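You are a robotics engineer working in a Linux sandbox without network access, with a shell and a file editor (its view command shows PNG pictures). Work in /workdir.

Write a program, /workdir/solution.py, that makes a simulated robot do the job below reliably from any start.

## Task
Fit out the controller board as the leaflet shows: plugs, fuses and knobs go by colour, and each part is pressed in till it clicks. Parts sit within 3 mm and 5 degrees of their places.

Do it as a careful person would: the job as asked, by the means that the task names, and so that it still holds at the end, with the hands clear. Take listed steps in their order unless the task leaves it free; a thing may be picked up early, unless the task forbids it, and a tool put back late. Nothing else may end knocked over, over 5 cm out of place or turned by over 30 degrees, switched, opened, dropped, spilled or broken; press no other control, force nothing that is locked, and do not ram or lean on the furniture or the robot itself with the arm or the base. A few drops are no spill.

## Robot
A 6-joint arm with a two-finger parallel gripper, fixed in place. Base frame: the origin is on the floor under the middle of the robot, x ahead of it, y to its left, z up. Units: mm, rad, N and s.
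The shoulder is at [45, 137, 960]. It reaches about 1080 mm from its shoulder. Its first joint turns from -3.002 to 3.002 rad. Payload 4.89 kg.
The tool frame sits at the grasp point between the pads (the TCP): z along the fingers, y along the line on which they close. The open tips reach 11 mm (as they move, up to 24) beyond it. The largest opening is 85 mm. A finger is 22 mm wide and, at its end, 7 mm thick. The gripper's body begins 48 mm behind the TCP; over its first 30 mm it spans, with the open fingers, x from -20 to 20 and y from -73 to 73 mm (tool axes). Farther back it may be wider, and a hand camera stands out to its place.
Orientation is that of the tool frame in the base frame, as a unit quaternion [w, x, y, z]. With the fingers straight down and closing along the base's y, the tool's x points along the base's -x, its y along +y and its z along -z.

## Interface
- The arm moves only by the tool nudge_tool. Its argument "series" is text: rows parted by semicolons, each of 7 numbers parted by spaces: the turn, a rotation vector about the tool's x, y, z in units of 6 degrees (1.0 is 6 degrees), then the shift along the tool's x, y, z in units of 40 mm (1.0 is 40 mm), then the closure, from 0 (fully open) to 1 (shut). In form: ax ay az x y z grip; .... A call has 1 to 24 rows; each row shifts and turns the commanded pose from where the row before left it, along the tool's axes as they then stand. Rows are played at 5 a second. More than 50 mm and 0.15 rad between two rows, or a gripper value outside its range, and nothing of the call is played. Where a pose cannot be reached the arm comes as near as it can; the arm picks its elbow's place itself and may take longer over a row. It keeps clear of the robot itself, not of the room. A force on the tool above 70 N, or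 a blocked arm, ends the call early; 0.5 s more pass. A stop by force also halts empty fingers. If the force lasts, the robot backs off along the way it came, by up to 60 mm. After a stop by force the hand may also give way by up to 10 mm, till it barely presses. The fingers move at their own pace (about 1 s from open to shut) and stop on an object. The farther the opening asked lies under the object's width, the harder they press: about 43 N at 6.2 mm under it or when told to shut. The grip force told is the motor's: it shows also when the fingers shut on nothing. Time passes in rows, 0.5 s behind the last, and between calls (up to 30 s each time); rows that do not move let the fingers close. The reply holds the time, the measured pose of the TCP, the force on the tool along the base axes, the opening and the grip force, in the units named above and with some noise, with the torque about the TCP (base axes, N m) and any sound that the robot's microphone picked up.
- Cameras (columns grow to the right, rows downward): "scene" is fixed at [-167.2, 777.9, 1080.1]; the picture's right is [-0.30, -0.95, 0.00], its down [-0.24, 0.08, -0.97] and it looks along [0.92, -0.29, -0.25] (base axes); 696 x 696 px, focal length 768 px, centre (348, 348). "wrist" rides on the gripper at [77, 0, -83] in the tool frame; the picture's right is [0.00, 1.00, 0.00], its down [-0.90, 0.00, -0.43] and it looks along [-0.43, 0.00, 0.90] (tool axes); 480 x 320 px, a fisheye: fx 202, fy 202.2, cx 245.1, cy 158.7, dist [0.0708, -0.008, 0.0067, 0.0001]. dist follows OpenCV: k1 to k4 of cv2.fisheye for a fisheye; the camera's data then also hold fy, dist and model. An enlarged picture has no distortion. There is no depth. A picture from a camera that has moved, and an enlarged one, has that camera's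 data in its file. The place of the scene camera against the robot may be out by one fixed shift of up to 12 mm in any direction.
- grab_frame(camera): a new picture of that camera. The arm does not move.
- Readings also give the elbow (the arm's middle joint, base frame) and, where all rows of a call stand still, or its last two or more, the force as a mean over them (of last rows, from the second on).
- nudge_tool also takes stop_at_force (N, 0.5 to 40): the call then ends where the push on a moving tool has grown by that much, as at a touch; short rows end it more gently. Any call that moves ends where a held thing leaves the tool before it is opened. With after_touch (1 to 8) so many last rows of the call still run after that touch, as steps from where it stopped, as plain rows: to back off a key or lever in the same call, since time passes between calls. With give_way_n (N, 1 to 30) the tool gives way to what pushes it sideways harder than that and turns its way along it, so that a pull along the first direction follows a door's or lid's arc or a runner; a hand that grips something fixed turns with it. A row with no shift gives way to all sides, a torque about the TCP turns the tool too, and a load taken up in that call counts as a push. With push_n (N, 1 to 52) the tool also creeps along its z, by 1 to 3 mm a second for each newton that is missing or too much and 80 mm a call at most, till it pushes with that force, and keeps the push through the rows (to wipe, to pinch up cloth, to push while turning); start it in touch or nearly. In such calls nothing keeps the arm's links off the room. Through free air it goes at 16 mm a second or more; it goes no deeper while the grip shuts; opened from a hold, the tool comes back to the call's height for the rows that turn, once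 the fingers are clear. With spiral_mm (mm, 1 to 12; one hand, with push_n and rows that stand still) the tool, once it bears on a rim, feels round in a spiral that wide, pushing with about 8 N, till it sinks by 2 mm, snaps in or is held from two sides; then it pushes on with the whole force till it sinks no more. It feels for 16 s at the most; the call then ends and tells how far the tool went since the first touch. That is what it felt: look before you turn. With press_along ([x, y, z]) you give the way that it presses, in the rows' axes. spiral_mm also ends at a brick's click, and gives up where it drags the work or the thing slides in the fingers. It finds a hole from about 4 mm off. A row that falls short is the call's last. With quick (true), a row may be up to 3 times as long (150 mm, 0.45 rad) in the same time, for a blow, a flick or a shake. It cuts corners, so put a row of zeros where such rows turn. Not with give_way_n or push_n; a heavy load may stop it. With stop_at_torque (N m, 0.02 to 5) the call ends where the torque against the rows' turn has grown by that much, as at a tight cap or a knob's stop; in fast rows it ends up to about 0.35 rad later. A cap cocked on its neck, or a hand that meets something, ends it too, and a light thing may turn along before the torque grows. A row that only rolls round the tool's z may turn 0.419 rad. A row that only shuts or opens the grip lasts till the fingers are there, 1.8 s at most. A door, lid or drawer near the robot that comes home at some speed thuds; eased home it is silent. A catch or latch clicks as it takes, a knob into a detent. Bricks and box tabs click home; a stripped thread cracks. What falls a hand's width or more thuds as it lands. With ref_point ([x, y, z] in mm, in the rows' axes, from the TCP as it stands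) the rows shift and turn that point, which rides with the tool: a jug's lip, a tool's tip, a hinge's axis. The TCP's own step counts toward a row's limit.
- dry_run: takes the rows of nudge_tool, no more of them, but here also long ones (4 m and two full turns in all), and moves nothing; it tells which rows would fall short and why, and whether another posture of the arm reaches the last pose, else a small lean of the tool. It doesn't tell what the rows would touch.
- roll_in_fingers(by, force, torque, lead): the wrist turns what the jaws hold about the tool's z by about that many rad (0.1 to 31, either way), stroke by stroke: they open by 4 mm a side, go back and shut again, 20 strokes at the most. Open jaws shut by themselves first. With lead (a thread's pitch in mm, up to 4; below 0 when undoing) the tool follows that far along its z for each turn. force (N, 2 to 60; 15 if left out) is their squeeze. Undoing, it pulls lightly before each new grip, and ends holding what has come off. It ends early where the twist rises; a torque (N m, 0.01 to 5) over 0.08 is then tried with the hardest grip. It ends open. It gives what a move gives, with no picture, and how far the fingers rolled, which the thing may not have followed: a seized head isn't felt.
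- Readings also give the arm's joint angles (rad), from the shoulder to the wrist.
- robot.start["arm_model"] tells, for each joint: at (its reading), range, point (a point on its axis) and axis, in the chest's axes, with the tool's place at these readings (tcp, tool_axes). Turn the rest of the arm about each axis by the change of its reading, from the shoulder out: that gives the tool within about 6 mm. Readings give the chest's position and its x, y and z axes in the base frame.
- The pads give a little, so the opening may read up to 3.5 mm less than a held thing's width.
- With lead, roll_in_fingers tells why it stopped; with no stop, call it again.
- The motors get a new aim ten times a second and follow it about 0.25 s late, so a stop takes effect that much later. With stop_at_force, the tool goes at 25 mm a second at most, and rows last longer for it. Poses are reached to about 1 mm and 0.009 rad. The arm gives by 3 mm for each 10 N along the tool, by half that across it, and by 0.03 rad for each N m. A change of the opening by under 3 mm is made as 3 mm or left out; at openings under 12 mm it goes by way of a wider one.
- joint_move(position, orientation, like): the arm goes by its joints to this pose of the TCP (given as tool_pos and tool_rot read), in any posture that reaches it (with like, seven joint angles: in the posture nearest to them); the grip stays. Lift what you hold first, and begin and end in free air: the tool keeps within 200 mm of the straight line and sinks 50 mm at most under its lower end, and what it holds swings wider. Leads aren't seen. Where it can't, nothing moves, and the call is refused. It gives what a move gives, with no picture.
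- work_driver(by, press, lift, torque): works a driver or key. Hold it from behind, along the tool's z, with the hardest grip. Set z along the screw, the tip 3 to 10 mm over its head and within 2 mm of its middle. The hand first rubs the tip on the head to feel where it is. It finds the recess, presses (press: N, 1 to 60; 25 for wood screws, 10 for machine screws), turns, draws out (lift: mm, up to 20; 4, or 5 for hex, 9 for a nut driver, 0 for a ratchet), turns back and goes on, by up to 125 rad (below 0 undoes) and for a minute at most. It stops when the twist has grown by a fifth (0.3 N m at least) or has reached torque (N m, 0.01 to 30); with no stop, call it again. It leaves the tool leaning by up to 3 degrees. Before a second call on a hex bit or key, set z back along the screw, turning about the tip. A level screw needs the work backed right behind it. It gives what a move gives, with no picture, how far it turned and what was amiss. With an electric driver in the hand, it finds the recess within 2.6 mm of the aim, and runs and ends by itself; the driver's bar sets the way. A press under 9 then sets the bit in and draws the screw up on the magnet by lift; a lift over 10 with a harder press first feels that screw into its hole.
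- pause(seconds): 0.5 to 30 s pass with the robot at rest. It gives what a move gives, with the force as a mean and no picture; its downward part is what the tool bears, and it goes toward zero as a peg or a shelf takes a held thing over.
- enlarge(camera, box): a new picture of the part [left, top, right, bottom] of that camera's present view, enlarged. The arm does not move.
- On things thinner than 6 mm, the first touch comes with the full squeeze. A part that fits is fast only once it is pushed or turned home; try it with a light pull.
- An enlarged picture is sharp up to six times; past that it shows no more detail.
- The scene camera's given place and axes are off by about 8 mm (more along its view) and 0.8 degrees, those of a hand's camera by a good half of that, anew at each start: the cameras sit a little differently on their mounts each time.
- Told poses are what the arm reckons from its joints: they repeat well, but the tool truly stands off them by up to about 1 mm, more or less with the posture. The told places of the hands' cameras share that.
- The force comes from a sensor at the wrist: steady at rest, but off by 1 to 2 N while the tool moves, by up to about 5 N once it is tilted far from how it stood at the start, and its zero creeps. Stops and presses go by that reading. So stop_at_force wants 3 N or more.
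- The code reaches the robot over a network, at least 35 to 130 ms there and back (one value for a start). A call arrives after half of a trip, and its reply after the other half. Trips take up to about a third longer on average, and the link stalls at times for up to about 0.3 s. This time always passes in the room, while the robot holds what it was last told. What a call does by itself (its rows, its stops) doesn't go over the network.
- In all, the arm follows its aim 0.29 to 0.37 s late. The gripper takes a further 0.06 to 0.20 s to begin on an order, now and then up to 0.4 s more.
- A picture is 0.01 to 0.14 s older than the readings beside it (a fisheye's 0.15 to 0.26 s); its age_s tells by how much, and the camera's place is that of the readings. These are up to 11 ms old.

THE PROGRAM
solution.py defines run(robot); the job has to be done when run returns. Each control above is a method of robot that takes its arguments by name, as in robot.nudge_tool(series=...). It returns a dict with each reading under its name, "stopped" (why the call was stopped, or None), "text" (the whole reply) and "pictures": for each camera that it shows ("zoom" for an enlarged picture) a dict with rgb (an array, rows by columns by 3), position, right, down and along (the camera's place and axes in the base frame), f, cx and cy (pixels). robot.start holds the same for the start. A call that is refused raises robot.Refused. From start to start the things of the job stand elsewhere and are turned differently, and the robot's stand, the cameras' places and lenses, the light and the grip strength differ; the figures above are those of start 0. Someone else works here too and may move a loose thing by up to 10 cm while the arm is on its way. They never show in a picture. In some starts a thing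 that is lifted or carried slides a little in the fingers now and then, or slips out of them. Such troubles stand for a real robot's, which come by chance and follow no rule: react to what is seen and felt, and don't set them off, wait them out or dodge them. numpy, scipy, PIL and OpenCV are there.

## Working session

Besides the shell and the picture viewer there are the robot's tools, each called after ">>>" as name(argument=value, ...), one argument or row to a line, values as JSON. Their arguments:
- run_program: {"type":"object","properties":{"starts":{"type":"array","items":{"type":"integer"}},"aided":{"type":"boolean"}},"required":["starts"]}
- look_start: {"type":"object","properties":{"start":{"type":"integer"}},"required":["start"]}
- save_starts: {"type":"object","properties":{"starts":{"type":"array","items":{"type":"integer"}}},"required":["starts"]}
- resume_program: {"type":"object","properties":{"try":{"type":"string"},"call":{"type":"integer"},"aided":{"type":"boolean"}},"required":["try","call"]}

Start 0 reads:
time_s: 0.0
tool_pos: [596.8, 193.1, 1016.3]
tool_rot: [0.0, 0.0, 1.0, 0.0]
wrist_force: [0.0, 0.0, 0.0]
wrist_torque: [0.0, 0.0, 0.0]
gripper_width: 85.2
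finger_force: 0.1
joint angles: [0.108, 0.192, 0.0, 1.688, 1.878, 1.571, 0.108]
elbow: [139.8, 16.2, 1377.0]
chest position: [-0.0, 0.0, 960.0]
chest axes: [[1.0, 0.0, 0.0], [0.0, 1.0, 0.0], [0.0, 0.0, 1.0]]
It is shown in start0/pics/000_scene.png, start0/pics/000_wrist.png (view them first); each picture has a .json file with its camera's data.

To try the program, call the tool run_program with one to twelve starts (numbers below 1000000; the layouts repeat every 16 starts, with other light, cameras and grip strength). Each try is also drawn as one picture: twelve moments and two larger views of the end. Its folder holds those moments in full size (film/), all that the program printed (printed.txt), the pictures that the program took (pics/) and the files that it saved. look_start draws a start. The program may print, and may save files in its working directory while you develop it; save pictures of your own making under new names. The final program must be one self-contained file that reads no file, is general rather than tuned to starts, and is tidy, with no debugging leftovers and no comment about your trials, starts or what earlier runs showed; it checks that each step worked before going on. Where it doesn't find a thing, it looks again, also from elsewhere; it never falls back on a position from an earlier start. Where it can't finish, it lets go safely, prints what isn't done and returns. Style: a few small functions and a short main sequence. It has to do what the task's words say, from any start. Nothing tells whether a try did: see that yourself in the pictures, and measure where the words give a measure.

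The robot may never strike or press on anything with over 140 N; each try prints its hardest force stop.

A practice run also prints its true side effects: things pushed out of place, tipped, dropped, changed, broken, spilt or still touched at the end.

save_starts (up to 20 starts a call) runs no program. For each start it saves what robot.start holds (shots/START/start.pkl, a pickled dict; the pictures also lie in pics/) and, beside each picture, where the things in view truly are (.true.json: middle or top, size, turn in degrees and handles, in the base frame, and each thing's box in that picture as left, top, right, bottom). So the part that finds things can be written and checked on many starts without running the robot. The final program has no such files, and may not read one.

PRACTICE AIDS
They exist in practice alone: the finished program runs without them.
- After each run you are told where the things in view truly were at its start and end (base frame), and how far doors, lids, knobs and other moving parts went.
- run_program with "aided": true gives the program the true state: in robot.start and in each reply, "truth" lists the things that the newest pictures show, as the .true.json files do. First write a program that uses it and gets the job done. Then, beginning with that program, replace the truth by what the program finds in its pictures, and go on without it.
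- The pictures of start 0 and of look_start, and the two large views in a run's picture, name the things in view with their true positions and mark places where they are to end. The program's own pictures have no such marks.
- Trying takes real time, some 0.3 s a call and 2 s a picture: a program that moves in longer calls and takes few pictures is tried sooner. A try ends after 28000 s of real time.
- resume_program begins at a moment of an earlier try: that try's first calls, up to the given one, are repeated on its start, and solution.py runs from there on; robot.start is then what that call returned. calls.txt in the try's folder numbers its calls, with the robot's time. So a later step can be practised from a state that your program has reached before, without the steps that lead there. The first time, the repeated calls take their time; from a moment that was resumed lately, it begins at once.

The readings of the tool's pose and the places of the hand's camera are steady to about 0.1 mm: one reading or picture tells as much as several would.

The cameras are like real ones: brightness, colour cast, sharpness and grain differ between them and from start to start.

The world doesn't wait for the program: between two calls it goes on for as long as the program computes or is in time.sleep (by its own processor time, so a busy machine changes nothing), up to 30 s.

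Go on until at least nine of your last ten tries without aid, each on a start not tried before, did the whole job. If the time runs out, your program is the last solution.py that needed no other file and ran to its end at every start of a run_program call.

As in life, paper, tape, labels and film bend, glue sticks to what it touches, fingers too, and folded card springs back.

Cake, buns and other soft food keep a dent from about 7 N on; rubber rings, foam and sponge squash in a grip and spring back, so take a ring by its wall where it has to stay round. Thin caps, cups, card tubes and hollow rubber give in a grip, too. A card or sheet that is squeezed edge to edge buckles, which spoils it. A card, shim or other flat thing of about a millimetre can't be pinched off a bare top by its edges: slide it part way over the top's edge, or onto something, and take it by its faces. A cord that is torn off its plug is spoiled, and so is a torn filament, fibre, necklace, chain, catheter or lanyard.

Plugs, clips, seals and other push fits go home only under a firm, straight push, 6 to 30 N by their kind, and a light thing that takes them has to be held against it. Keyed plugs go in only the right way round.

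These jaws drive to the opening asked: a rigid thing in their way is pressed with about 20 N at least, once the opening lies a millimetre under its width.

```bash
cd /workdir; ls -laR . | head -50; cat start0/pics/*.json; nproc; free -g; python3 -c "import cv2, scipy, numpy; print(cv2.__version__, scipy.__version__, numpy.__version__)"
```

```text
.:
total 16
drwxr-xr-x  4 agent agent 4096 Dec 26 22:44 .
drwxr-xr-x 22 root  root  4096 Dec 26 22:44 ..
drwxr-xr-x  2 agent agent 4096 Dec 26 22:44 pics
drwxr-xr-x  3 agent agent 4096 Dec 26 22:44 start0

./pics:
total 8
drwxr-xr-x 2 agent agent 4096 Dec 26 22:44 .
drwxr-xr-x 4 agent agent 4096 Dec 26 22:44 ..

./start0:
total 12
drwxr-xr-x 3 agent agent 4096 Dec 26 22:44 .
drwxr-xr-x 4 agent agent 4096 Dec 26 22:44 ..
drwxr-xr-x 2 agent agent 4096 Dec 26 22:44 pics

./start0/pics:
total 1032
drwxr-xr-x 2 agent agent   4096 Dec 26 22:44 .
drwxr-xr-x 3 agent agent   4096 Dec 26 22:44 ..
-rw-r--r-- 1 agent agent    197 Jan  1  1970 000_scene.json
-rw-r--r-- 1 agent agent 760452 Jan  1  1970 000_scene.png
-rw-r--r-- 1 agent agent    270 Jan  1  1970 000_wrist.json
-rw-r--r-- 1 agent agent 277593 Jan  1  1970 000_wrist.png
{"position": [-167.2, 777.9, 1080.1], "right": [-0.3015, -0.9535, 0.0], "down": [-0.2424, 0.0767, -0.9671], "along": [0.9221, -0.2916, -0.2543], "f": 768.3, "cx": 348.0, "cy": 348.0, "age_s": 0.08}{"position": [520.5, 192.7, 1099.7], "right": [0.0009, 1.0, -0.0003], "down": [0.9029, -0.0008, 0.4299], "along": [0.4299, -0.0006, -0.9029], "f": 202.0, "cx": 245.1, "cy": 158.7, "fy": 202.2, "dist": [0.0708, -0.008, 0.0067, 0.0001], "model": "fisheye", "age_s": 0.217}2
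               total        used        free      shared  buff/cache   available
Mem:               3           0           3           0           0           3
Swap:              0           0           0
4.12.0 1.16.1 2.3.5
```

View /workdir/start0/pics/000_scene.png

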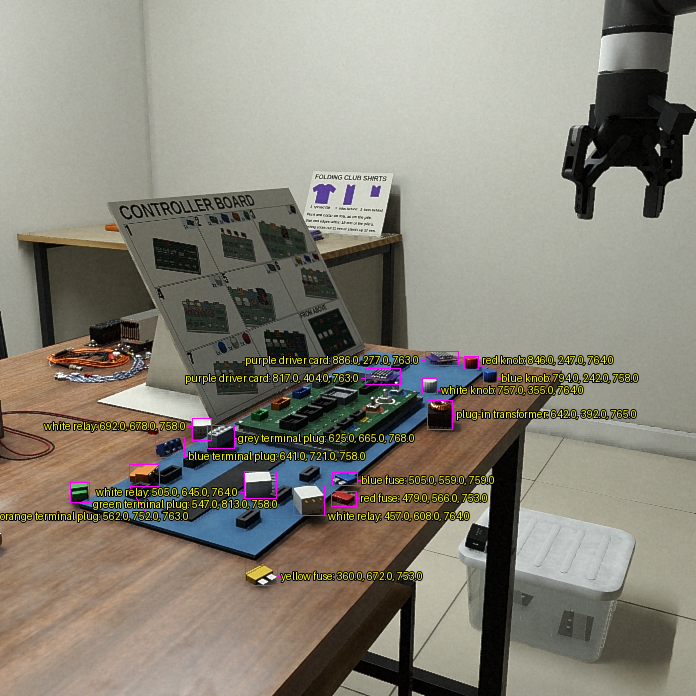

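View /workdir/start0/pics/000_wrist.png

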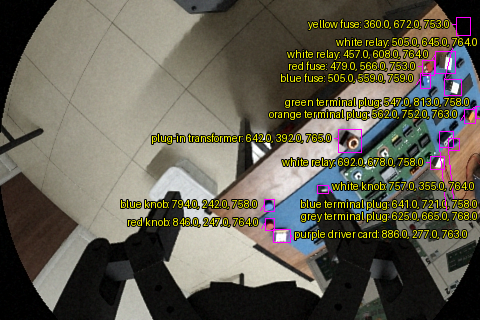

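>>> save_starts(
  starts=[0,1,2,3,4,5,6,7,8,9,10,11,12,13,14,15],
)

```text
shots/0: start.pkl, pics/000_scene.true.json, pics/000_wrist.true.json
shots/1: start.pkl, pics/000_scene.true.json, pics/000_wrist.true.json
shots/2: start.pkl, pics/000_scene.true.json, pics/000_wrist.true.json
shots/3: start.pkl, pics/000_scene.true.json, pics/000_wrist.true.json
shots/4: start.pkl, pics/000_scene.true.json, pics/000_wrist.true.json
shots/5: start.pkl, pics/000_scene.true.json, pics/000_wrist.true.json
shots/6: start.pkl, pics/000_scene.true.json, pics/000_wrist.true.json
shots/7: start.pkl, pics/000_scene.true.json, pics/000_wrist.true.json
shots/8: start.pkl, pics/000_scene.true.json, pics/000_wrist.true.json
shots/9: start.pkl, pics/000_scene.true.json, pics/000_wrist.true.json
shots/10: start.pkl, pics/000_scene.true.json, pics/000_wrist.true.json
shots/11: start.pkl, pics/000_scene.true.json, pics/000_wrist.true.json
shots/12: start.pkl, pics/000_scene.true.json, pics/000_wrist.true.json
shots/13: start.pkl, pics/000_scene.true.json, pics/000_wrist.true.json
shots/14: start.pkl, pics/000_scene.true.json, pics/000_wrist.true.json
shots/15: start.pkl, pics/000_scene.true.json, pics/000_wrist.true.json
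```

>>> look_start(
  start=1,
)

```text
time_s: 0.0
tool_pos: [350.5, 412.6, 1076.2]
tool_rot: [0.0, 0.0, 1.0, 0.0]
wrist_force: [0.0, 0.0, 0.0]
wrist_torque: [0.0, 0.0, 0.0]
gripper_width: 85.2
finger_force: 0.1
joint angles: [0.688, 0.0, 0.0, 1.742, 1.742, 1.571, 0.688]
elbow: [56.0, 6.1, 1385.0]
chest position: [0.2, 0.1, 960.1]
chest axes: [[1.0, 0.0, 0.0], [0.0, 1.0, 0.0], [0.0, 0.0, 1.0]]
pictures: runs/002_start1/pics/000_scene.png, runs/002_start1/pics/000_wrist.png
```

View /workdir/runs/002_start1/pics/000_scene.png

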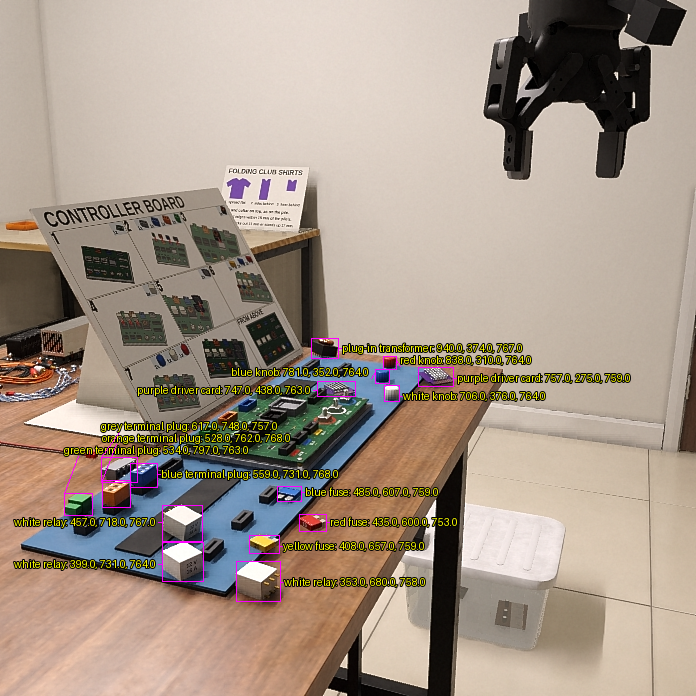

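```bash
cd /workdir; ls -R shots/0 runs; cat shots/0/pics/000_scene.true.json; echo; python3 -c "
import pickle
d=pickle.load(open('shots/0/start.pkl','rb'))
for k,v in d.items():
    if k=='pictures':
        for c,p in v.items(): print(c,{a:(b if a!='rgb' else b.shape) for a,b in p.items()})
    else: print(k,':',v)
"
```

```text
runs:
002_start1

runs/002_start1:
pics

runs/002_start1/pics:
000_scene.json
000_scene.png
000_wrist.json
000_wrist.png

shots/0:
pics
start.pkl

shots/0/pics:
000_scene.json
000_scene.png
000_scene.true.json
000_wrist.json
000_wrist.png
000_wrist.true.json
{"time_s": 0.0, "things": [{"name": "green terminal plug", "centre": [547.0, 813.0, 758.0], "size": [16.0, 14.0, 22.0], "yaw": 94.0, "tilt": 97, "foot_top_z": [750.0, 767.0], "box": [70, 482, 89, 502]}, {"name": "orange terminal plug", "centre": [562.0, 752.0, 763.0], "size": [24.0, 14.0, 22.0], "yaw": -30.0, "tilt": 90, "foot_top_z": [756.0, 770.0], "box": [129, 464, 159, 486]}, {"name": "blue terminal plug", "centre": [641.0, 721.0, 758.0], "size": [24.0, 14.0, 22.0], "yaw": -62.0, "tilt": 64, "foot_top_z": [746.0, 770.0], "box": [155, 437, 184, 457]}, {"name": "grey terminal plug", "centre": [625.0, 665.0, 768.0], "size": [31.0, 14.0, 22.0], "yaw": -45.0, "tilt": 0, "foot_top_z": [757.0, 779.0], "box": [207, 425, 234, 448]}, {"name": "white relay", "centre": [457.0, 608.0, 764.0], "size": [22.0, 17.0, 29.0], "yaw": 94.0, "tilt": 90, "foot_top_z": [756.0, 773.0], "box": [293, 485, 324, 515]}, {"name": "white relay", "centre": [505.0, 645.0, 764.0], "size": [22.0, 17.0, 29.0], "yaw": 175.0, "tilt": 90, "foot_top_z": [756.0, 773.0], "box": [244, 471, 276, 498]}, {"name": "white relay", "centre": [692.0, 678.0, 758.0], "size": [22.0, 17.0, 29.0], "yaw": -96.0, "tilt": 90, "foot_top_z": [750.0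, 767.0], "box": [192, 418, 211, 440]}, {"name": "red fuse", "centre": [479.0, 566.0, 753.0], "size": [19.0, 6.0, 19.0], "yaw": -141.0, "tilt": 90, "foot_top_z": [750.0, 756.0], "box": [331, 491, 356, 506]}, {"name": "blue fuse", "centre": [505.0, 559.0, 759.0], "size": [19.0, 6.0, 19.0], "yaw": 27.0, "tilt": 90, "foot_top_z": [756.0, 762.0], "box": [332, 472, 357, 485]}, {"name": "yellow fuse", "centre": [360.0, 672.0, 753.0], "size": [19.0, 6.0, 19.0], "yaw": 120.0, "tilt": 90, "foot_top_z": [750.0, 756.0], "box": [245, 565, 277, 585]}, {"name": "plug-in transformer", "centre": [642.0, 392.0, 765.0], "size": [30.0, 30.0, 29.0], "yaw": 66.0, "tilt": 4, "foot_top_z": [750.0, 781.0], "box": [427, 400, 452, 429]}, {"name": "purple driver card", "centre": [817.0, 404.0, 763.0], "size": [42.0, 14.0, 38.0], "yaw": 48.0, "tilt": 90, "foot_top_z": [756.0, 770.0], "box": [365, 368, 400, 384]}, {"name": "purple driver card", "centre": [886.0, 277.0, 763.0], "size": [42.0, 14.0, 38.0], "yaw": 94.0, "tilt": 90, "foot_top_z": [756.0, 770.0], "box": [425, 351, 458, 365]}, {"name": "red knob", "centre": [846.0, 247.0, 764.0], "size": [20.0, 20.0, 16.0], "yaw": -31.0, "tilt": 0, "foot_top_z": [756.0, 772.0], "box": [464, 356, 478, 369]}, {"name": "white knob", "centre": [757.0, 355.0, 764.0], "size": [20.0, 20.0, 16.0], "yaw": -45.0, "tilt": 0, "foot_top_z": [756.0, 772.0], "box": [422, 378, 437, 393]}, {"name": "blue knob", "centre": [794.0, 242.0, 758.0], "size": [20.0, 20.0, 16.0], "yaw": 23.0, "tilt": 0, "foot_top_z": [750.0, 766.0], "box": [483, 369, 497, 383]}]}
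stopped : None
text : time_s: 0.0
tool_pos: [596.8, 193.1, 1016.3]
tool_rot: [0.0, 0.0, 1.0, 0.0]
wrist_force: [0.0, 0.0, 0.0]
wrist_torque: [0.0, 0.0, 0.0]
gripper_width: 85.2
finger_force: 0.1
joint angles: [0.108, 0.192, 0.0, 1.688, 1.878, 1.571, 0.108]
elbow: [139.8, 16.2, 1377.0]
chest position: [-0.0, 0.0, 960.0]
chest axes: [[1.0, 0.0, 0.0], [0.0, 1.0, 0.0], [0.0, 0.0, 1.0]]
time_s : 0.0
tool_pos : [596.8, 193.1, 1016.3]
tool_rot : [0.0, 0.0, 1.0, 0.0]
wrist_force : [0.0, 0.0, 0.0]
wrist_torque : [0.0, 0.0, 0.0]
gripper_width : 85.2
finger_force : 0.1
joint angles : [0.108, 0.192, 0.0, 1.688, 1.878, 1.571, 0.108]
elbow : [139.8, 16.2, 1377.0]
chest position : [-0.0, 0.0, 960.0]
chest axes : [[1.0, 0.0, 0.0], [0.0, 1.0, 0.0], [0.0, 0.0, 1.0]]
scene {'position': array([-167.2,  777.9, 1080.1]), 'right': array([-0.3015, -0.9535,  0.    ]), 'down': array([-0.2424,  0.0767, -0.9671]), 'along': array([ 0.9221, -0.2916, -0.2543]), 'f': 768.3, 'cx': 348.0, 'cy': 348.0, 'age_s': 0.08, 'rgb': (696, 696, 3)}
wrist {'position': array([ 520.5,  192.7, 1099.7]), 'right': array([ 9.e-04,  1.e+00, -3.e-04]), 'down': array([ 9.029e-01, -8.000e-04,  4.299e-01]), 'along': array([ 4.299e-01, -6.000e-04, -9.029e-01]), 'f': 202.0, 'cx': 245.1, 'cy': 158.7, 'fy': 202.2, 'dist': array([ 0.0708, -0.008 ,  0.0067,  0.0001]), 'model': 'fisheye', 'age_s': 0.217, 'rgb': (320, 480, 3)}
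arm_model : {'at': [0.10804, 0.19181, 0.0, 1.68686, 1.8785, 1.57027, 0.10821], 'range': [[-2.96706, 2.96706], [-1.65806, 1.95477], [0.0, 0.0], [0.03491, 2.86234], [-1.15192, 4.76475], [-2.96706, 2.96706], [-3.05433, 3.05433]], 'point': [[60.0, 0.0, 0.0], [45.1, 137.2, 0.0], [45.1, 137.2, 0.0], [139.8, 15.7, 417.2], [511.2, 56.0, 298.4], [497.5, 182.3, 298.4], [596.9, 193.1, 198.3]], 'axis': [[0.0, 0.0, 1.0], [-0.1079, 0.9942, 0.0], [0.0, 0.0, 0.0], [-0.1079, 0.9942, 0.0], [0.1079, -0.9942, 0.0], [-0.9942, -0.1079, 0.0003], [-0.0003, 0.0005, -1.0]], 'slides': [False, False, False, False, False, False, False], 'tcp': [596.8, 193.2, 56.3], 'tool_axes': [[-1.0, 0.0, 0.0003], [0.0, 1.0, 0.0005], [-0.0003, 0.0005, -1.0]]}
```

```bash
cd /workdir; cat > solution.py <<'EOF'
import numpy as np
def run(robot):
    for box in ([90,170,390,470],[100,190,220,310],[190,180,310,300],[130,270,250,390],[220,260,340,380],[160,330,280,450],[260,290,380,410],[220,340,440,500],[60,410,260,570],[200,440,380,600],[350,330,510,450]):
        r=robot.enlarge(camera="scene",box=box)
        p=r["pictures"]["zoom"]
        print(box,{k:(v if k!='rgb' else v.shape) for k,v in p.items()})
    print(r["text"])
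    r=robot.enlarge(camera="wrist",box=[320,60,480,220])
    p=r["pictures"]["zoom"]
    print({k:(v if k!='rgb' else v.shape) for k,v in p.items()})
    print(r.keys())
    print([m for m in dir(robot) if not m.startswith('_')])
EOF
python3 - <<'EOF'
import json
for s in range(16):
    T={}
    for c in ('scene','wrist'):
        for t in json.load(open(f'/workdir/shots/{s}/pics/000_{c}.true.json'))['things']:
            T[(t['name'],tuple(t['centre']))]=t
    print('start',s,len(T))
    for t in T.values(): print('   ',t['name'],t['centre'],t['size'],t['yaw'],t['tilt'],t['foot_top_z'], [k for k in t if k not in('name','centre','size','yaw','tilt','foot_top_z','box')])
EOF
```

```text
start 0 16
    green terminal plug [547.0, 813.0, 758.0] [16.0, 14.0, 22.0] 94.0 97 [750.0, 767.0] []
    orange terminal plug [562.0, 752.0, 763.0] [24.0, 14.0, 22.0] -30.0 90 [756.0, 770.0] []
    blue terminal plug [641.0, 721.0, 758.0] [24.0, 14.0, 22.0] -62.0 64 [746.0, 770.0] []
    grey terminal plug [625.0, 665.0, 768.0] [31.0, 14.0, 22.0] -45.0 0 [757.0, 779.0] []
    white relay [457.0, 608.0, 764.0] [22.0, 17.0, 29.0] 94.0 90 [756.0, 773.0] []
    white relay [505.0, 645.0, 764.0] [22.0, 17.0, 29.0] 175.0 90 [756.0, 773.0] []
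    white relay [692.0, 678.0, 758.0] [22.0, 17.0, 29.0] -96.0 90 [750.0, 767.0] []
    red fuse [479.0, 566.0, 753.0] [19.0, 6.0, 19.0] -141.0 90 [750.0, 756.0] []
    blue fuse [505.0, 559.0, 759.0] [19.0, 6.0, 19.0] 27.0 90 [756.0, 762.0] []
    yellow fuse [360.0, 672.0, 753.0] [19.0, 6.0, 19.0] 120.0 90 [750.0, 756.0] []
    plug-in transformer [642.0, 392.0, 765.0] [30.0, 30.0, 29.0] 66.0 4 [750.0, 781.0] []
    purple driver card [817.0, 404.0, 763.0] [42.0, 14.0, 38.0] 48.0 90 [756.0, 770.0] []
    purple driver card [886.0, 277.0, 763.0] [42.0, 14.0, 38.0] 94.0 90 [756.0, 770.0] []
    red knob [846.0, 247.0, 764.0] [20.0, 20.0, 16.0] -31.0 0 [756.0, 772.0] []
    white knob [757.0, 355.0, 764.0] [20.0, 20.0, 16.0] -45.0 0 [756.0, 772.0] []
    blue knob [794.0, 242.0, 758.0] [20.0, 20.0, 16.0] 23.0 0 [750.0, 766.0] []
start 1 16
    green terminal plug [534.0, 797.0, 763.0] [16.0, 14.0, 22.0] 47.0 90 [756.0, 770.0] []
    orange terminal plug [528.0, 762.0, 768.0] [24.0, 14.0, 22.0] -45.0 0 [757.0, 779.0] []
    blue terminal plug [559.0, 731.0, 768.0] [24.0, 14.0, 22.0] -45.0 0 [757.0, 779.0] []
    grey terminal plug [617.0, 748.0, 757.0] [31.0, 14.0, 22.0] -51.0 90 [750.0, 764.0] []
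    white relay [457.0, 718.0, 767.0] [22.0, 17.0, 29.0] -54.0 101 [756.0, 779.0] []
    white relay [353.0, 680.0, 758.0] [22.0, 17.0, 29.0] 126.0 90 [750.0, 767.0] []
    white relay [399.0, 731.0, 764.0] [22.0, 17.0, 29.0] -68.0 90 [756.0, 773.0] []
    red fuse [435.0, 600.0, 753.0] [19.0, 6.0, 19.0] -165.0 90 [750.0, 756.0] []
    blue fuse [485.0, 607.0, 759.0] [19.0, 6.0, 19.0] 42.0 90 [756.0, 762.0] []
    yellow fuse [408.0, 657.0, 759.0] [19.0, 6.0, 19.0] -153.0 90 [756.0, 762.0] []
    plug-in transformer [940.0, 374.0, 767.0] [30.0, 30.0, 29.0] 11.0 14 [749.0, 785.0] []
    purple driver card [747.0, 438.0, 763.0] [42.0, 14.0, 38.0] 97.0 90 [756.0, 770.0] []
    purple driver card [757.0, 275.0, 759.0] [42.0, 14.0, 38.0] 93.0 77 [748.0, 770.0] []
    red knob [838.0, 310.0, 764.0] [20.0, 20.0, 16.0] -69.0 0 [756.0, 772.0] []
    white knob [706.0, 376.0, 764.0] [20.0, 20.0, 16.0] -169.0 0 [756.0, 772.0] []
    blue knob [781.0, 352.0, 764.0] [20.0, 20.0, 16.0] -55.0 0 [756.0, 772.0] []
start 2 16
    green terminal plug [478.0, 767.0, 757.0] [16.0, 14.0, 22.0] -78.0 90 [750.0, 764.0] []
    orange terminal plug [494.0, 643.0, 762.0] [24.0, 14.0, 22.0] 83.0 101 [750.0, 774.0] []
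    blue terminal plug [536.0, 672.0, 757.0] [24.0, 14.0, 22.0] -71.0 90 [750.0, 764.0] []
    grey terminal plug [519.0, 559.0, 768.0] [31.0, 14.0, 22.0] -45.0 0 [757.0, 779.0] []
    white relay [469.0, 568.0, 764.0] [22.0, 17.0, 29.0] -122.0 90 [756.0, 773.0] []
    white relay [333.0, 489.0, 758.0] [22.0, 17.0, 29.0] 66.0 90 [750.0, 767.0] []
    white relay [366.0, 675.0, 758.0] [22.0, 17.0, 29.0] 0.0 90 [750.0, 767.0] []
    red fuse [380.0, 522.0, 767.0] [19.0, 6.0, 19.0] -45.0 0 [757.0, 777.0] []
    blue fuse [412.0, 530.0, 759.0] [19.0, 6.0, 19.0] 20.0 90 [756.0, 762.0] []
    yellow fuse [313.0, 570.0, 759.0] [19.0, 6.0, 19.0] 123.0 90 [756.0, 762.0] []
    plug-in transformer [711.0, 309.0, 772.0] [30.0, 30.0, 29.0] -49.0 7 [756.0, 788.0] []
    purple driver card [681.0, 172.0, 763.0] [42.0, 14.0, 38.0] 30.0 90 [756.0, 770.0] []
    purple driver card [607.0, 229.0, 760.0] [42.0, 14.0, 38.0] -138.0 89 [747.0, 774.0] []
    red knob [751.0, 212.0, 764.0] [20.0, 20.0, 16.0] -72.0 0 [756.0, 772.0] []
    white knob [658.0, 255.0, 764.0] [20.0, 20.0, 16.0] -45.0 0 [756.0, 772.0] []
    blue knob [632.0, 188.0, 760.0] [20.0, 20.0, 16.0] -34.0 90 [747.0, 772.0] []
start 3 16
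    green terminal plug [567.0, 652.0, 768.0] [16.0, 14.0, 22.0] -45.0 0 [757.0, 779.0] []
    orange terminal plug [598.0, 621.0, 768.0] [24.0, 14.0, 22.0] -45.0 0 [757.0, 779.0] []
    blue terminal plug [643.0, 625.0, 763.0] [24.0, 14.0, 22.0] -128.0 90 [756.0, 770.0] []
    grey terminal plug [660.0, 559.0, 768.0] [31.0, 14.0, 22.0] -45.0 0 [757.0, 779.0] []
    white relay [550.0, 443.0, 764.0] [22.0, 17.0, 29.0] 172.0 90 [756.0, 773.0] []
    white relay [529.0, 666.0, 764.0] [22.0, 17.0, 29.0] -126.0 90 [756.0, 773.0] []
    white relay [499.0, 501.0, 764.0] [22.0, 17.0, 29.0] 37.0 90 [756.0, 773.0] []
    red fuse [572.0, 536.0, 762.0] [19.0, 6.0, 19.0] -27.0 107 [756.0, 769.0] []
    blue fuse [557.0, 506.0, 759.0] [19.0, 6.0, 19.0] -79.0 90 [756.0, 762.0] []
    yellow fuse [508.0, 584.0, 759.0] [19.0, 6.0, 19.0] -119.0 90 [756.0, 762.0] []
    plug-in transformer [842.0, 272.0, 770.0] [30.0, 30.0, 29.0] -32.0 0 [756.0, 785.0] []
    purple driver card [906.0, 214.0, 764.0] [42.0, 14.0, 38.0] -166.0 88 [755.0, 773.0] []
    purple driver card [764.0, 243.0, 763.0] [42.0, 14.0, 38.0] 89.0 90 [756.0, 770.0] []
    red knob [869.0, 146.0, 764.0] [20.0, 20.0, 16.0] 79.0 0 [756.0, 772.0] []
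    white knob [782.0, 192.0, 758.0] [20.0, 20.0, 16.0] -90.0 0 [750.0, 766.0] []
    blue knob [834.0, 182.0, 764.0] [20.0, 20.0, 16.0] 9.0 0 [756.0, 772.0] []
start 4 16
    green terminal plug [489.0, 742.0, 757.0] [16.0, 14.0, 22.0] 1.0 90 [750.0, 764.0] []
    orange terminal plug [449.0, 679.0, 763.0] [24.0, 14.0, 22.0] -126.0 90 [756.0, 770.0] []
    blue terminal plug [452.0, 625.0, 768.0] [24.0, 14.0, 22.0] -45.0 0 [757.0, 779.0] []
    grey terminal plug [528.0, 676.0, 757.0] [31.0, 14.0, 22.0] -150.0 90 [750.0, 764.0] []
    white relay [332.0, 628.0, 767.0] [22.0, 17.0, 29.0] -21.0 98 [756.0, 778.0] []
    white relay [281.0, 584.0, 764.0] [22.0, 17.0, 29.0] 130.0 90 [756.0, 773.0] []
    white relay [398.0, 649.0, 764.0] [22.0, 17.0, 29.0] -160.0 90 [756.0, 773.0] []
    red fuse [365.0, 561.0, 759.0] [19.0, 6.0, 19.0] 147.0 90 [756.0, 762.0] []
    blue fuse [384.0, 518.0, 767.0] [19.0, 6.0, 19.0] -45.0 0 [757.0, 777.0] []
    yellow fuse [306.0, 596.0, 767.0] [19.0, 6.0, 19.0] -45.0 0 [757.0, 777.0] []
    plug-in transformer [650.0, 342.0, 770.0] [30.0, 30.0, 29.0] -19.0 0 [756.0, 785.0] []
    purple driver card [802.0, 277.0, 763.0] [42.0, 14.0, 38.0] 136.0 90 [756.0, 770.0] []
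    purple driver card [447.0, 369.0, 757.0] [42.0, 14.0, 38.0] 174.0 90 [750.0, 764.0] []
    red knob [650.0, 202.0, 764.0] [20.0, 20.0, 16.0] 39.0 0 [756.0, 772.0] []
    white knob [609.0, 275.0, 764.0] [20.0, 20.0, 16.0] 38.0 0 [756.0, 772.0] []
    blue knob [660.0, 273.0, 764.0] [20.0, 20.0, 16.0] 100.0 0 [756.0, 772.0] []
start 5 16
    green terminal plug [489.0, 793.0, 757.0] [16.0, 14.0, 22.0] 162.0 90 [750.0, 764.0] []
    orange terminal plug [607.0, 768.0, 757.0] [24.0, 14.0, 22.0] -67.0 90 [750.0, 764.0] []
    blue terminal plug [558.0, 661.0, 768.0] [24.0, 14.0, 22.0] -45.0 0 [757.0, 779.0] []
    grey terminal plug [608.0, 677.0, 761.0] [31.0, 14.0, 22.0] 147.0 117 [750.0, 772.0] []
    white relay [488.0, 649.0, 767.0] [22.0, 17.0, 29.0] 18.0 90 [759.0, 776.0] []
    white relay [569.0, 401.0, 761.0] [22.0, 17.0, 29.0] 87.0 82 [749.0, 774.0] []
    white relay [478.0, 691.0, 766.0] [22.0, 17.0, 29.0] 152.0 97 [756.0, 777.0] []
    red fuse [441.0, 616.0, 759.0] [19.0, 6.0, 19.0] 102.0 90 [756.0, 762.0] []
    blue fuse [467.0, 568.0, 759.0] [19.0, 6.0, 19.0] 56.0 90 [756.0, 762.0] []
    yellow fuse [350.0, 640.0, 757.0] [19.0, 6.0, 19.0] -153.0 110 [750.0, 764.0] []
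    plug-in transformer [801.0, 182.0, 767.0] [30.0, 30.0, 29.0] -44.0 14 [749.0, 785.0] []
    purple driver card [884.0, 245.0, 761.0] [42.0, 14.0, 38.0] 4.0 98 [749.0, 773.0] []
    purple driver card [816.0, 431.0, 765.0] [42.0, 14.0, 38.0] -128.0 89 [754.0, 776.0] []
    red knob [838.0, 270.0, 764.0] [20.0, 20.0, 16.0] 163.0 0 [756.0, 772.0] []
    white knob [776.0, 292.0, 764.0] [20.0, 20.0, 16.0] 66.0 0 [756.0, 772.0] []
    blue knob [750.0, 221.0, 760.0] [20.0, 20.0, 16.0] -30.0 90 [747.0, 772.0] []
start 6 16
    green terminal plug [452.0, 906.0, 757.0] [16.0, 14.0, 22.0] 60.0 90 [750.0, 764.0] []
    orange terminal plug [477.0, 863.0, 757.0] [24.0, 14.0, 22.0] -143.0 90 [750.0, 764.0] []
    blue terminal plug [488.0, 731.0, 768.0] [24.0, 14.0, 22.0] -45.0 0 [757.0, 779.0] []
    grey terminal plug [545.0, 735.0, 762.0] [31.0, 14.0, 22.0] 120.0 109 [750.0, 773.0] []
    white relay [306.0, 662.0, 761.0] [22.0, 17.0, 29.0] 160.0 77 [749.0, 773.0] []
    white relay [457.0, 667.0, 767.0] [22.0, 17.0, 29.0] 116.0 90 [759.0, 776.0] []
    white relay [345.0, 621.0, 758.0] [22.0, 17.0, 29.0] -116.0 90 [750.0, 767.0] []
    red fuse [380.0, 663.0, 767.0] [19.0, 6.0, 19.0] -45.0 0 [757.0, 777.0] []
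    blue fuse [401.0, 598.0, 759.0] [19.0, 6.0, 19.0] -164.0 90 [756.0, 762.0] []
    yellow fuse [296.0, 749.0, 753.0] [19.0, 6.0, 19.0] 8.0 90 [750.0, 756.0] []
    plug-in transformer [744.0, 465.0, 773.0] [30.0, 30.0, 29.0] 150.0 0 [759.0, 788.0] []
    purple driver card [737.0, 347.0, 763.0] [42.0, 14.0, 38.0] 150.0 90 [756.0, 770.0] []
    purple driver card [814.0, 352.0, 763.0] [42.0, 14.0, 38.0] 134.0 90 [756.0, 770.0] []
    red knob [755.0, 296.0, 764.0] [20.0, 20.0, 16.0] -48.0 0 [756.0, 772.0] []
    white knob [621.0, 351.0, 760.0] [20.0, 20.0, 16.0] -25.0 90 [747.0, 772.0] []
    blue knob [701.0, 397.0, 764.0] [20.0, 20.0, 16.0] -82.0 0 [756.0, 772.0] []
start 7 16
    green terminal plug [537.0, 672.0, 763.0] [16.0, 14.0, 22.0] -33.0 90 [756.0, 770.0] []
    orange terminal plug [598.0, 621.0, 768.0] [24.0, 14.0, 22.0] -45.0 0 [757.0, 779.0] []
    blue terminal plug [678.0, 618.0, 757.0] [24.0, 14.0, 22.0] -102.0 90 [750.0, 764.0] []
    grey terminal plug [660.0, 559.0, 768.0] [31.0, 14.0, 22.0] -45.0 0 [757.0, 779.0] []
    white relay [608.0, 372.0, 762.0] [22.0, 17.0, 29.0] 114.0 72 [749.0, 776.0] []
    white relay [570.0, 527.0, 767.0] [22.0, 17.0, 29.0] -152.0 87 [756.0, 777.0] []
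    white relay [730.0, 573.0, 758.0] [22.0, 17.0, 29.0] -25.0 90 [750.0, 767.0] []
    red fuse [528.0, 467.0, 759.0] [19.0, 6.0, 19.0] 177.0 90 [756.0, 762.0] []
    blue fuse [560.0, 411.0, 753.0] [19.0, 6.0, 19.0] 125.0 90 [750.0, 756.0] []
    yellow fuse [423.0, 590.0, 753.0] [19.0, 6.0, 19.0] 52.0 90 [750.0, 756.0] []
    plug-in transformer [920.0, 323.0, 772.0] [30.0, 30.0, 29.0] 39.0 7 [756.0, 788.0] []
    purple driver card [963.0, 205.0, 763.0] [42.0, 14.0, 38.0] 33.0 90 [756.0, 770.0] []
    purple driver card [1014.0, 229.0, 760.0] [42.0, 14.0, 38.0] -28.0 90 [748.0, 772.0] []
    red knob [898.0, 154.0, 764.0] [20.0, 20.0, 16.0] -81.0 0 [756.0, 772.0] []
    white knob [751.0, 221.0, 758.0] [20.0, 20.0, 16.0] 34.0 0 [750.0, 766.0] []
    blue knob [869.0, 241.0, 764.0] [20.0, 20.0, 16.0] -140.0 0 [756.0, 772.0] []
start 8 16
    green terminal plug [570.0, 771.0, 757.0] [16.0, 14.0, 22.0] 155.0 90 [750.0, 764.0] []
    orange terminal plug [521.0, 705.0, 757.0] [24.0, 14.0, 22.0] -131.0 90 [750.0, 764.0] []
    blue terminal plug [523.0, 625.0, 768.0] [24.0, 14.0, 22.0] -45.0 0 [757.0, 779.0] []
    grey terminal plug [570.0, 610.0, 763.0] [31.0, 14.0, 22.0] -62.0 90 [756.0, 770.0] []
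    white relay [454.0, 590.0, 767.0] [22.0, 17.0, 29.0] -34.0 90 [759.0, 776.0] []
    white relay [403.0, 707.0, 761.0] [22.0, 17.0, 29.0] 117.0 90 [750.0, 773.0] []
    white relay [379.0, 680.0, 762.0] [22.0, 17.0, 29.0] -32.0 87 [750.0, 773.0] []
    red fuse [416.0, 557.0, 767.0] [19.0, 6.0, 19.0] -45.0 0 [757.0, 777.0] []
    blue fuse [402.0, 501.0, 755.0] [19.0, 6.0, 19.0] -77.0 102 [750.0, 760.0] []
    yellow fuse [352.0, 629.0, 759.0] [19.0, 6.0, 19.0] -49.0 90 [756.0, 762.0] []
    plug-in transformer [830.0, 202.0, 767.0] [30.0, 30.0, 29.0] -157.0 14 [749.0, 785.0] []
    purple driver card [669.0, 236.0, 760.0] [42.0, 14.0, 38.0] 129.0 73 [747.0, 773.0] []
    purple driver card [614.0, 287.0, 760.0] [42.0, 14.0, 38.0] -98.0 97 [748.0, 772.0] []
    red knob [757.0, 201.0, 764.0] [20.0, 20.0, 16.0] -39.0 0 [756.0, 772.0] []
    white knob [693.0, 290.0, 764.0] [20.0, 20.0, 16.0] -45.0 0 [756.0, 772.0] []
    blue knob [732.0, 251.0, 764.0] [20.0, 20.0, 16.0] -45.0 0 [756.0, 772.0] []
start 9 16
    green terminal plug [499.0, 923.0, 757.0] [16.0, 14.0, 22.0] -146.0 90 [750.0, 764.0] []
    orange terminal plug [542.0, 820.0, 760.0] [24.0, 14.0, 22.0] 73.0 90 [750.0, 770.0] []
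    blue terminal plug [590.0, 748.0, 763.0] [24.0, 14.0, 22.0] 87.0 90 [756.0, 770.0] []
    grey terminal plug [590.0, 700.0, 768.0] [31.0, 14.0, 22.0] -45.0 0 [757.0, 779.0] []
    white relay [485.0, 718.0, 767.0] [22.0, 17.0, 29.0] 153.0 90 [759.0, 776.0] []
    white relay [375.0, 727.0, 764.0] [22.0, 17.0, 29.0] 8.0 90 [756.0, 773.0] []
    white relay [389.0, 663.0, 763.0] [22.0, 17.0, 29.0] -135.0 90 [750.0, 775.0] []
    red fuse [458.0, 708.0, 759.0] [19.0, 6.0, 19.0] -48.0 92 [756.0, 763.0] []
    blue fuse [445.0, 596.0, 753.0] [19.0, 6.0, 19.0] 26.0 90 [750.0, 756.0] []
    yellow fuse [419.0, 738.0, 759.0] [19.0, 6.0, 19.0] 97.0 90 [756.0, 762.0] []
    plug-in transformer [902.0, 322.0, 764.0] [30.0, 30.0, 29.0] 63.0 0 [750.0, 779.0] []
    purple driver card [828.0, 502.0, 764.0] [42.0, 14.0, 38.0] -58.0 82 [754.0, 774.0] []
    purple driver card [745.0, 360.0, 763.0] [42.0, 14.0, 38.0] -179.0 90 [756.0, 770.0] []
    red knob [827.0, 349.0, 764.0] [20.0, 20.0, 16.0] -143.0 0 [756.0, 772.0] []
    white knob [667.0, 369.0, 760.0] [20.0, 20.0, 16.0] -51.0 90 [747.0, 772.0] []
    blue knob [712.0, 325.0, 758.0] [20.0, 20.0, 16.0] -172.0 0 [750.0, 766.0] []
start 10 16
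    green terminal plug [544.0, 758.0, 757.0] [16.0, 14.0, 22.0] -101.0 90 [750.0, 764.0] []
    orange terminal plug [577.0, 703.0, 762.0] [24.0, 14.0, 22.0] 178.0 103 [750.0, 773.0] []
    blue terminal plug [559.0, 660.0, 768.0] [24.0, 14.0, 22.0] -45.0 0 [757.0, 779.0] []
    grey terminal plug [608.0, 668.0, 763.0] [31.0, 14.0, 22.0] 83.0 101 [750.0, 775.0] []
    white relay [461.0, 626.0, 766.0] [22.0, 17.0, 29.0] 128.0 83 [755.0, 776.0] []
    white relay [527.0, 555.0, 764.0] [22.0, 17.0, 29.0] -52.0 90 [756.0, 773.0] []
    white relay [460.0, 570.0, 764.0] [22.0, 17.0, 29.0] -76.0 90 [756.0, 773.0] []
    red fuse [409.0, 594.0, 759.0] [19.0, 6.0, 19.0] 71.0 90 [756.0, 762.0] []
    blue fuse [494.0, 475.0, 753.0] [19.0, 6.0, 19.0] -20.0 90 [750.0, 756.0] []
    yellow fuse [412.0, 631.0, 767.0] [19.0, 6.0, 19.0] -45.0 0 [757.0, 777.0] []
    plug-in transformer [887.0, 281.0, 770.0] [30.0, 30.0, 29.0] 116.0 0 [756.0, 785.0] []
    purple driver card [702.0, 341.0, 763.0] [42.0, 14.0, 38.0] -141.0 90 [756.0, 770.0] []
    purple driver card [822.0, 180.0, 760.0] [42.0, 14.0, 38.0] 167.0 84 [748.0, 772.0] []
    red knob [814.0, 268.0, 764.0] [20.0, 20.0, 16.0] 65.0 0 [756.0, 772.0] []
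    white knob [777.0, 312.0, 764.0] [20.0, 20.0, 16.0] 85.0 0 [756.0, 772.0] []
    blue knob [754.0, 238.0, 764.0] [20.0, 20.0, 16.0] 134.0 0 [756.0, 772.0] []
start 11 16
    green terminal plug [532.0, 687.0, 768.0] [16.0, 14.0, 22.0] -45.0 0 [757.0, 779.0] []
    orange terminal plug [576.0, 680.0, 763.0] [24.0, 14.0, 22.0] 92.0 90 [756.0, 770.0] []
    blue terminal plug [594.0, 625.0, 768.0] [24.0, 14.0, 22.0] -45.0 0 [757.0, 779.0] []
    grey terminal plug [649.0, 648.0, 757.0] [31.0, 14.0, 22.0] -74.0 90 [750.0, 764.0] []
    white relay [488.0, 677.0, 767.0] [22.0, 17.0, 29.0] 163.0 98 [756.0, 777.0] []
    white relay [510.0, 573.0, 764.0] [22.0, 17.0, 29.0] 128.0 90 [756.0, 773.0] []
    white relay [487.0, 602.0, 765.0] [22.0, 17.0, 29.0] -42.0 91 [756.0, 774.0] []
    red fuse [478.0, 491.0, 753.0] [19.0, 6.0, 19.0] -69.0 90 [750.0, 756.0] []
    blue fuse [518.0, 450.0, 753.0] [19.0, 6.0, 19.0] 177.0 90 [750.0, 756.0] []
    yellow fuse [428.0, 618.0, 759.0] [19.0, 6.0, 19.0] -70.0 90 [756.0, 762.0] []
    plug-in transformer [588.0, 374.0, 764.0] [30.0, 30.0, 29.0] 46.0 0 [750.0, 779.0] []
    purple driver card [829.0, 359.0, 766.0] [42.0, 14.0, 38.0] 157.0 90 [759.0, 773.0] []
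    purple driver card [954.0, 248.0, 761.0] [42.0, 14.0, 38.0] -98.0 79 [747.0, 774.0] []
    red knob [841.0, 212.0, 764.0] [20.0, 20.0, 16.0] -45.0 0 [756.0, 772.0] []
    white knob [732.0, 230.0, 758.0] [20.0, 20.0, 16.0] 84.0 0 [750.0, 766.0] []
    blue knob [800.0, 226.0, 764.0] [20.0, 20.0, 16.0] 111.0 0 [756.0, 772.0] []
start 12 16
    green terminal plug [477.0, 673.0, 763.0] [16.0, 14.0, 22.0] 24.0 90 [756.0, 770.0] []
    orange terminal plug [590.0, 696.0, 757.0] [24.0, 14.0, 22.0] 29.0 90 [750.0, 764.0] []
    blue terminal plug [559.0, 590.0, 768.0] [24.0, 14.0, 22.0] -45.0 0 [757.0, 779.0] []
    grey terminal plug [613.0, 616.0, 757.0] [31.0, 14.0, 22.0] 2.0 90 [750.0, 764.0] []
    white relay [416.0, 611.0, 766.0] [22.0, 17.0, 29.0] 21.0 90 [756.0, 776.0] []
    white relay [537.0, 489.0, 766.0] [22.0, 17.0, 29.0] -100.0 90 [756.0, 777.0] []
    white relay [446.0, 503.0, 764.0] [22.0, 17.0, 29.0] -119.0 90 [756.0, 773.0] []
    red fuse [487.0, 525.0, 759.0] [19.0, 6.0, 19.0] 116.0 90 [756.0, 762.0] []
    blue fuse [490.0, 483.0, 767.0] [19.0, 6.0, 19.0] -45.0 0 [757.0, 777.0] []
    yellow fuse [372.0, 561.0, 759.0] [19.0, 6.0, 19.0] -29.0 90 [756.0, 762.0] []
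    plug-in transformer [777.0, 305.0, 770.0] [30.0, 30.0, 29.0] -170.0 0 [756.0, 785.0] []
    purple driver card [850.0, 306.0, 765.0] [42.0, 14.0, 38.0] -121.0 96 [756.0, 773.0] []
    purple driver card [597.0, 309.0, 760.0] [42.0, 14.0, 38.0] 158.0 76 [747.0, 774.0] []
    red knob [835.0, 169.0, 764.0] [20.0, 20.0, 16.0] -155.0 0 [756.0, 772.0] []
    white knob [793.0, 238.0, 764.0] [20.0, 20.0, 16.0] -98.0 0 [756.0, 772.0] []
    blue knob [751.0, 160.0, 762.0] [20.0, 20.0, 16.0] 177.0 28 [748.0, 776.0] []
start 13 16
    green terminal plug [474.0, 700.0, 760.0] [16.0, 14.0, 22.0] -53.0 90 [750.0, 769.0] []
    orange terminal plug [573.0, 644.0, 760.0] [24.0, 14.0, 22.0] 22.0 84 [749.0, 771.0] []
    blue terminal plug [559.0, 590.0, 768.0] [24.0, 14.0, 22.0] -45.0 0 [757.0, 779.0] []
    grey terminal plug [613.0, 588.0, 763.0] [31.0, 14.0, 22.0] -151.0 90 [756.0, 770.0] []
    white relay [482.0, 582.0, 767.0] [22.0, 17.0, 29.0] 111.0 90 [759.0, 776.0] []
    white relay [492.0, 505.0, 764.0] [22.0, 17.0, 29.0] -133.0 90 [756.0, 773.0] []
    white relay [471.0, 452.0, 764.0] [22.0, 17.0, 29.0] 145.0 90 [756.0, 773.0] []
    red fuse [389.0, 505.0, 753.0] [19.0, 6.0, 19.0] 75.0 90 [750.0, 756.0] []
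    blue fuse [511.0, 460.0, 759.0] [19.0, 6.0, 19.0] 45.0 90 [756.0, 762.0] []
    yellow fuse [368.0, 557.0, 759.0] [19.0, 6.0, 19.0] 119.0 90 [756.0, 762.0] []
    plug-in transformer [866.0, 173.0, 767.0] [30.0, 30.0, 29.0] -139.0 14 [749.0, 785.0] []
    purple driver card [834.0, 133.0, 761.0] [42.0, 14.0, 38.0] -97.0 76 [746.0, 776.0] []
    purple driver card [790.0, 328.0, 766.0] [42.0, 14.0, 38.0] -149.0 90 [759.0, 773.0] []
    red knob [798.0, 196.0, 764.0] [20.0, 20.0, 16.0] -94.0 0 [756.0, 772.0] []
    white knob [649.0, 253.0, 758.0] [20.0, 20.0, 16.0] -103.0 0 [750.0, 766.0] []
    blue knob [701.0, 196.0, 758.0] [20.0, 20.0, 16.0] 107.0 0 [750.0, 766.0] []
start 14 16
    green terminal plug [455.0, 817.0, 763.0] [16.0, 14.0, 22.0] -140.0 90 [756.0, 770.0] []
    orange terminal plug [457.0, 762.0, 768.0] [24.0, 14.0, 22.0] -45.0 0 [757.0, 779.0] []
    blue terminal plug [488.0, 731.0, 768.0] [24.0, 14.0, 22.0] -45.0 0 [757.0, 779.0] []
    grey terminal plug [519.0, 700.0, 768.0] [31.0, 14.0, 22.0] -45.0 0 [757.0, 779.0] []
    white relay [294.0, 707.0, 764.0] [22.0, 17.0, 29.0] 147.0 90 [756.0, 773.0] []
    white relay [418.0, 757.0, 766.0] [22.0, 17.0, 29.0] -26.0 83 [755.0, 777.0] []
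    white relay [529.0, 436.0, 758.0] [22.0, 17.0, 29.0] 42.0 90 [750.0, 767.0] []
    red fuse [374.0, 638.0, 759.0] [19.0, 6.0, 19.0] 9.0 90 [756.0, 762.0] []
    blue fuse [422.0, 544.0, 753.0] [19.0, 6.0, 19.0] -45.0 90 [750.0, 756.0] []
    yellow fuse [370.0, 688.0, 759.0] [19.0, 6.0, 19.0] 62.0 90 [756.0, 762.0] []
    plug-in transformer [877.0, 368.0, 765.0] [30.0, 30.0, 29.0] 104.0 5 [750.0, 781.0] []
    purple driver card [806.0, 336.0, 763.0] [42.0, 14.0, 38.0] 39.0 90 [756.0, 770.0] []
    purple driver card [749.0, 275.0, 763.0] [42.0, 14.0, 38.0] -159.0 90 [756.0, 770.0] []
    red knob [703.0, 290.0, 764.0] [20.0, 20.0, 16.0] 53.0 0 [756.0, 772.0] []
    white knob [636.0, 387.0, 764.0] [20.0, 20.0, 16.0] -48.0 0 [756.0, 772.0] []
    blue knob [618.0, 346.0, 758.0] [20.0, 20.0, 16.0] -101.0 0 [750.0, 766.0] []
start 15 16
    green terminal plug [534.0, 747.0, 761.0] [16.0, 14.0, 22.0] 100.0 106 [750.0, 772.0] []
    orange terminal plug [569.0, 701.0, 763.0] [24.0, 14.0, 22.0] 9.0 90 [756.0, 770.0] []
    blue terminal plug [622.0, 718.0, 757.0] [24.0, 14.0, 22.0] -129.0 90 [750.0, 764.0] []
    grey terminal plug [590.0, 629.0, 768.0] [31.0, 14.0, 22.0] -45.0 0 [757.0, 779.0] []
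    white relay [338.0, 631.0, 758.0] [22.0, 17.0, 29.0] 5.0 90 [750.0, 767.0] []
    white relay [401.0, 705.0, 761.0] [22.0, 17.0, 29.0] -3.0 82 [749.0, 773.0] []
    white relay [487.0, 616.0, 767.0] [22.0, 17.0, 29.0] -12.0 97 [756.0, 778.0] []
    red fuse [432.0, 585.0, 759.0] [19.0, 6.0, 19.0] -65.0 90 [756.0, 762.0] []
    blue fuse [468.0, 540.0, 759.0] [19.0, 6.0, 19.0] 107.0 90 [756.0, 762.0] []
    yellow fuse [397.0, 652.0, 759.0] [19.0, 6.0, 19.0] -57.0 90 [756.0, 762.0] []
    plug-in transformer [907.0, 298.0, 770.0] [30.0, 30.0, 29.0] -86.0 0 [756.0, 785.0] []
    purple driver card [859.0, 213.0, 757.0] [42.0, 14.0, 38.0] 3.0 90 [750.0, 764.0] []
    purple driver card [592.0, 384.0, 761.0] [42.0, 14.0, 38.0] -74.0 100 [749.0, 773.0] []
    red knob [779.0, 239.0, 764.0] [20.0, 20.0, 16.0] 150.0 0 [756.0, 772.0] []
    white knob [725.0, 296.0, 764.0] [20.0, 20.0, 16.0] 104.0 0 [756.0, 772.0] []
    blue knob [767.0, 286.0, 764.0] [20.0, 20.0, 16.0] -45.0 0 [756.0, 772.0] []
```

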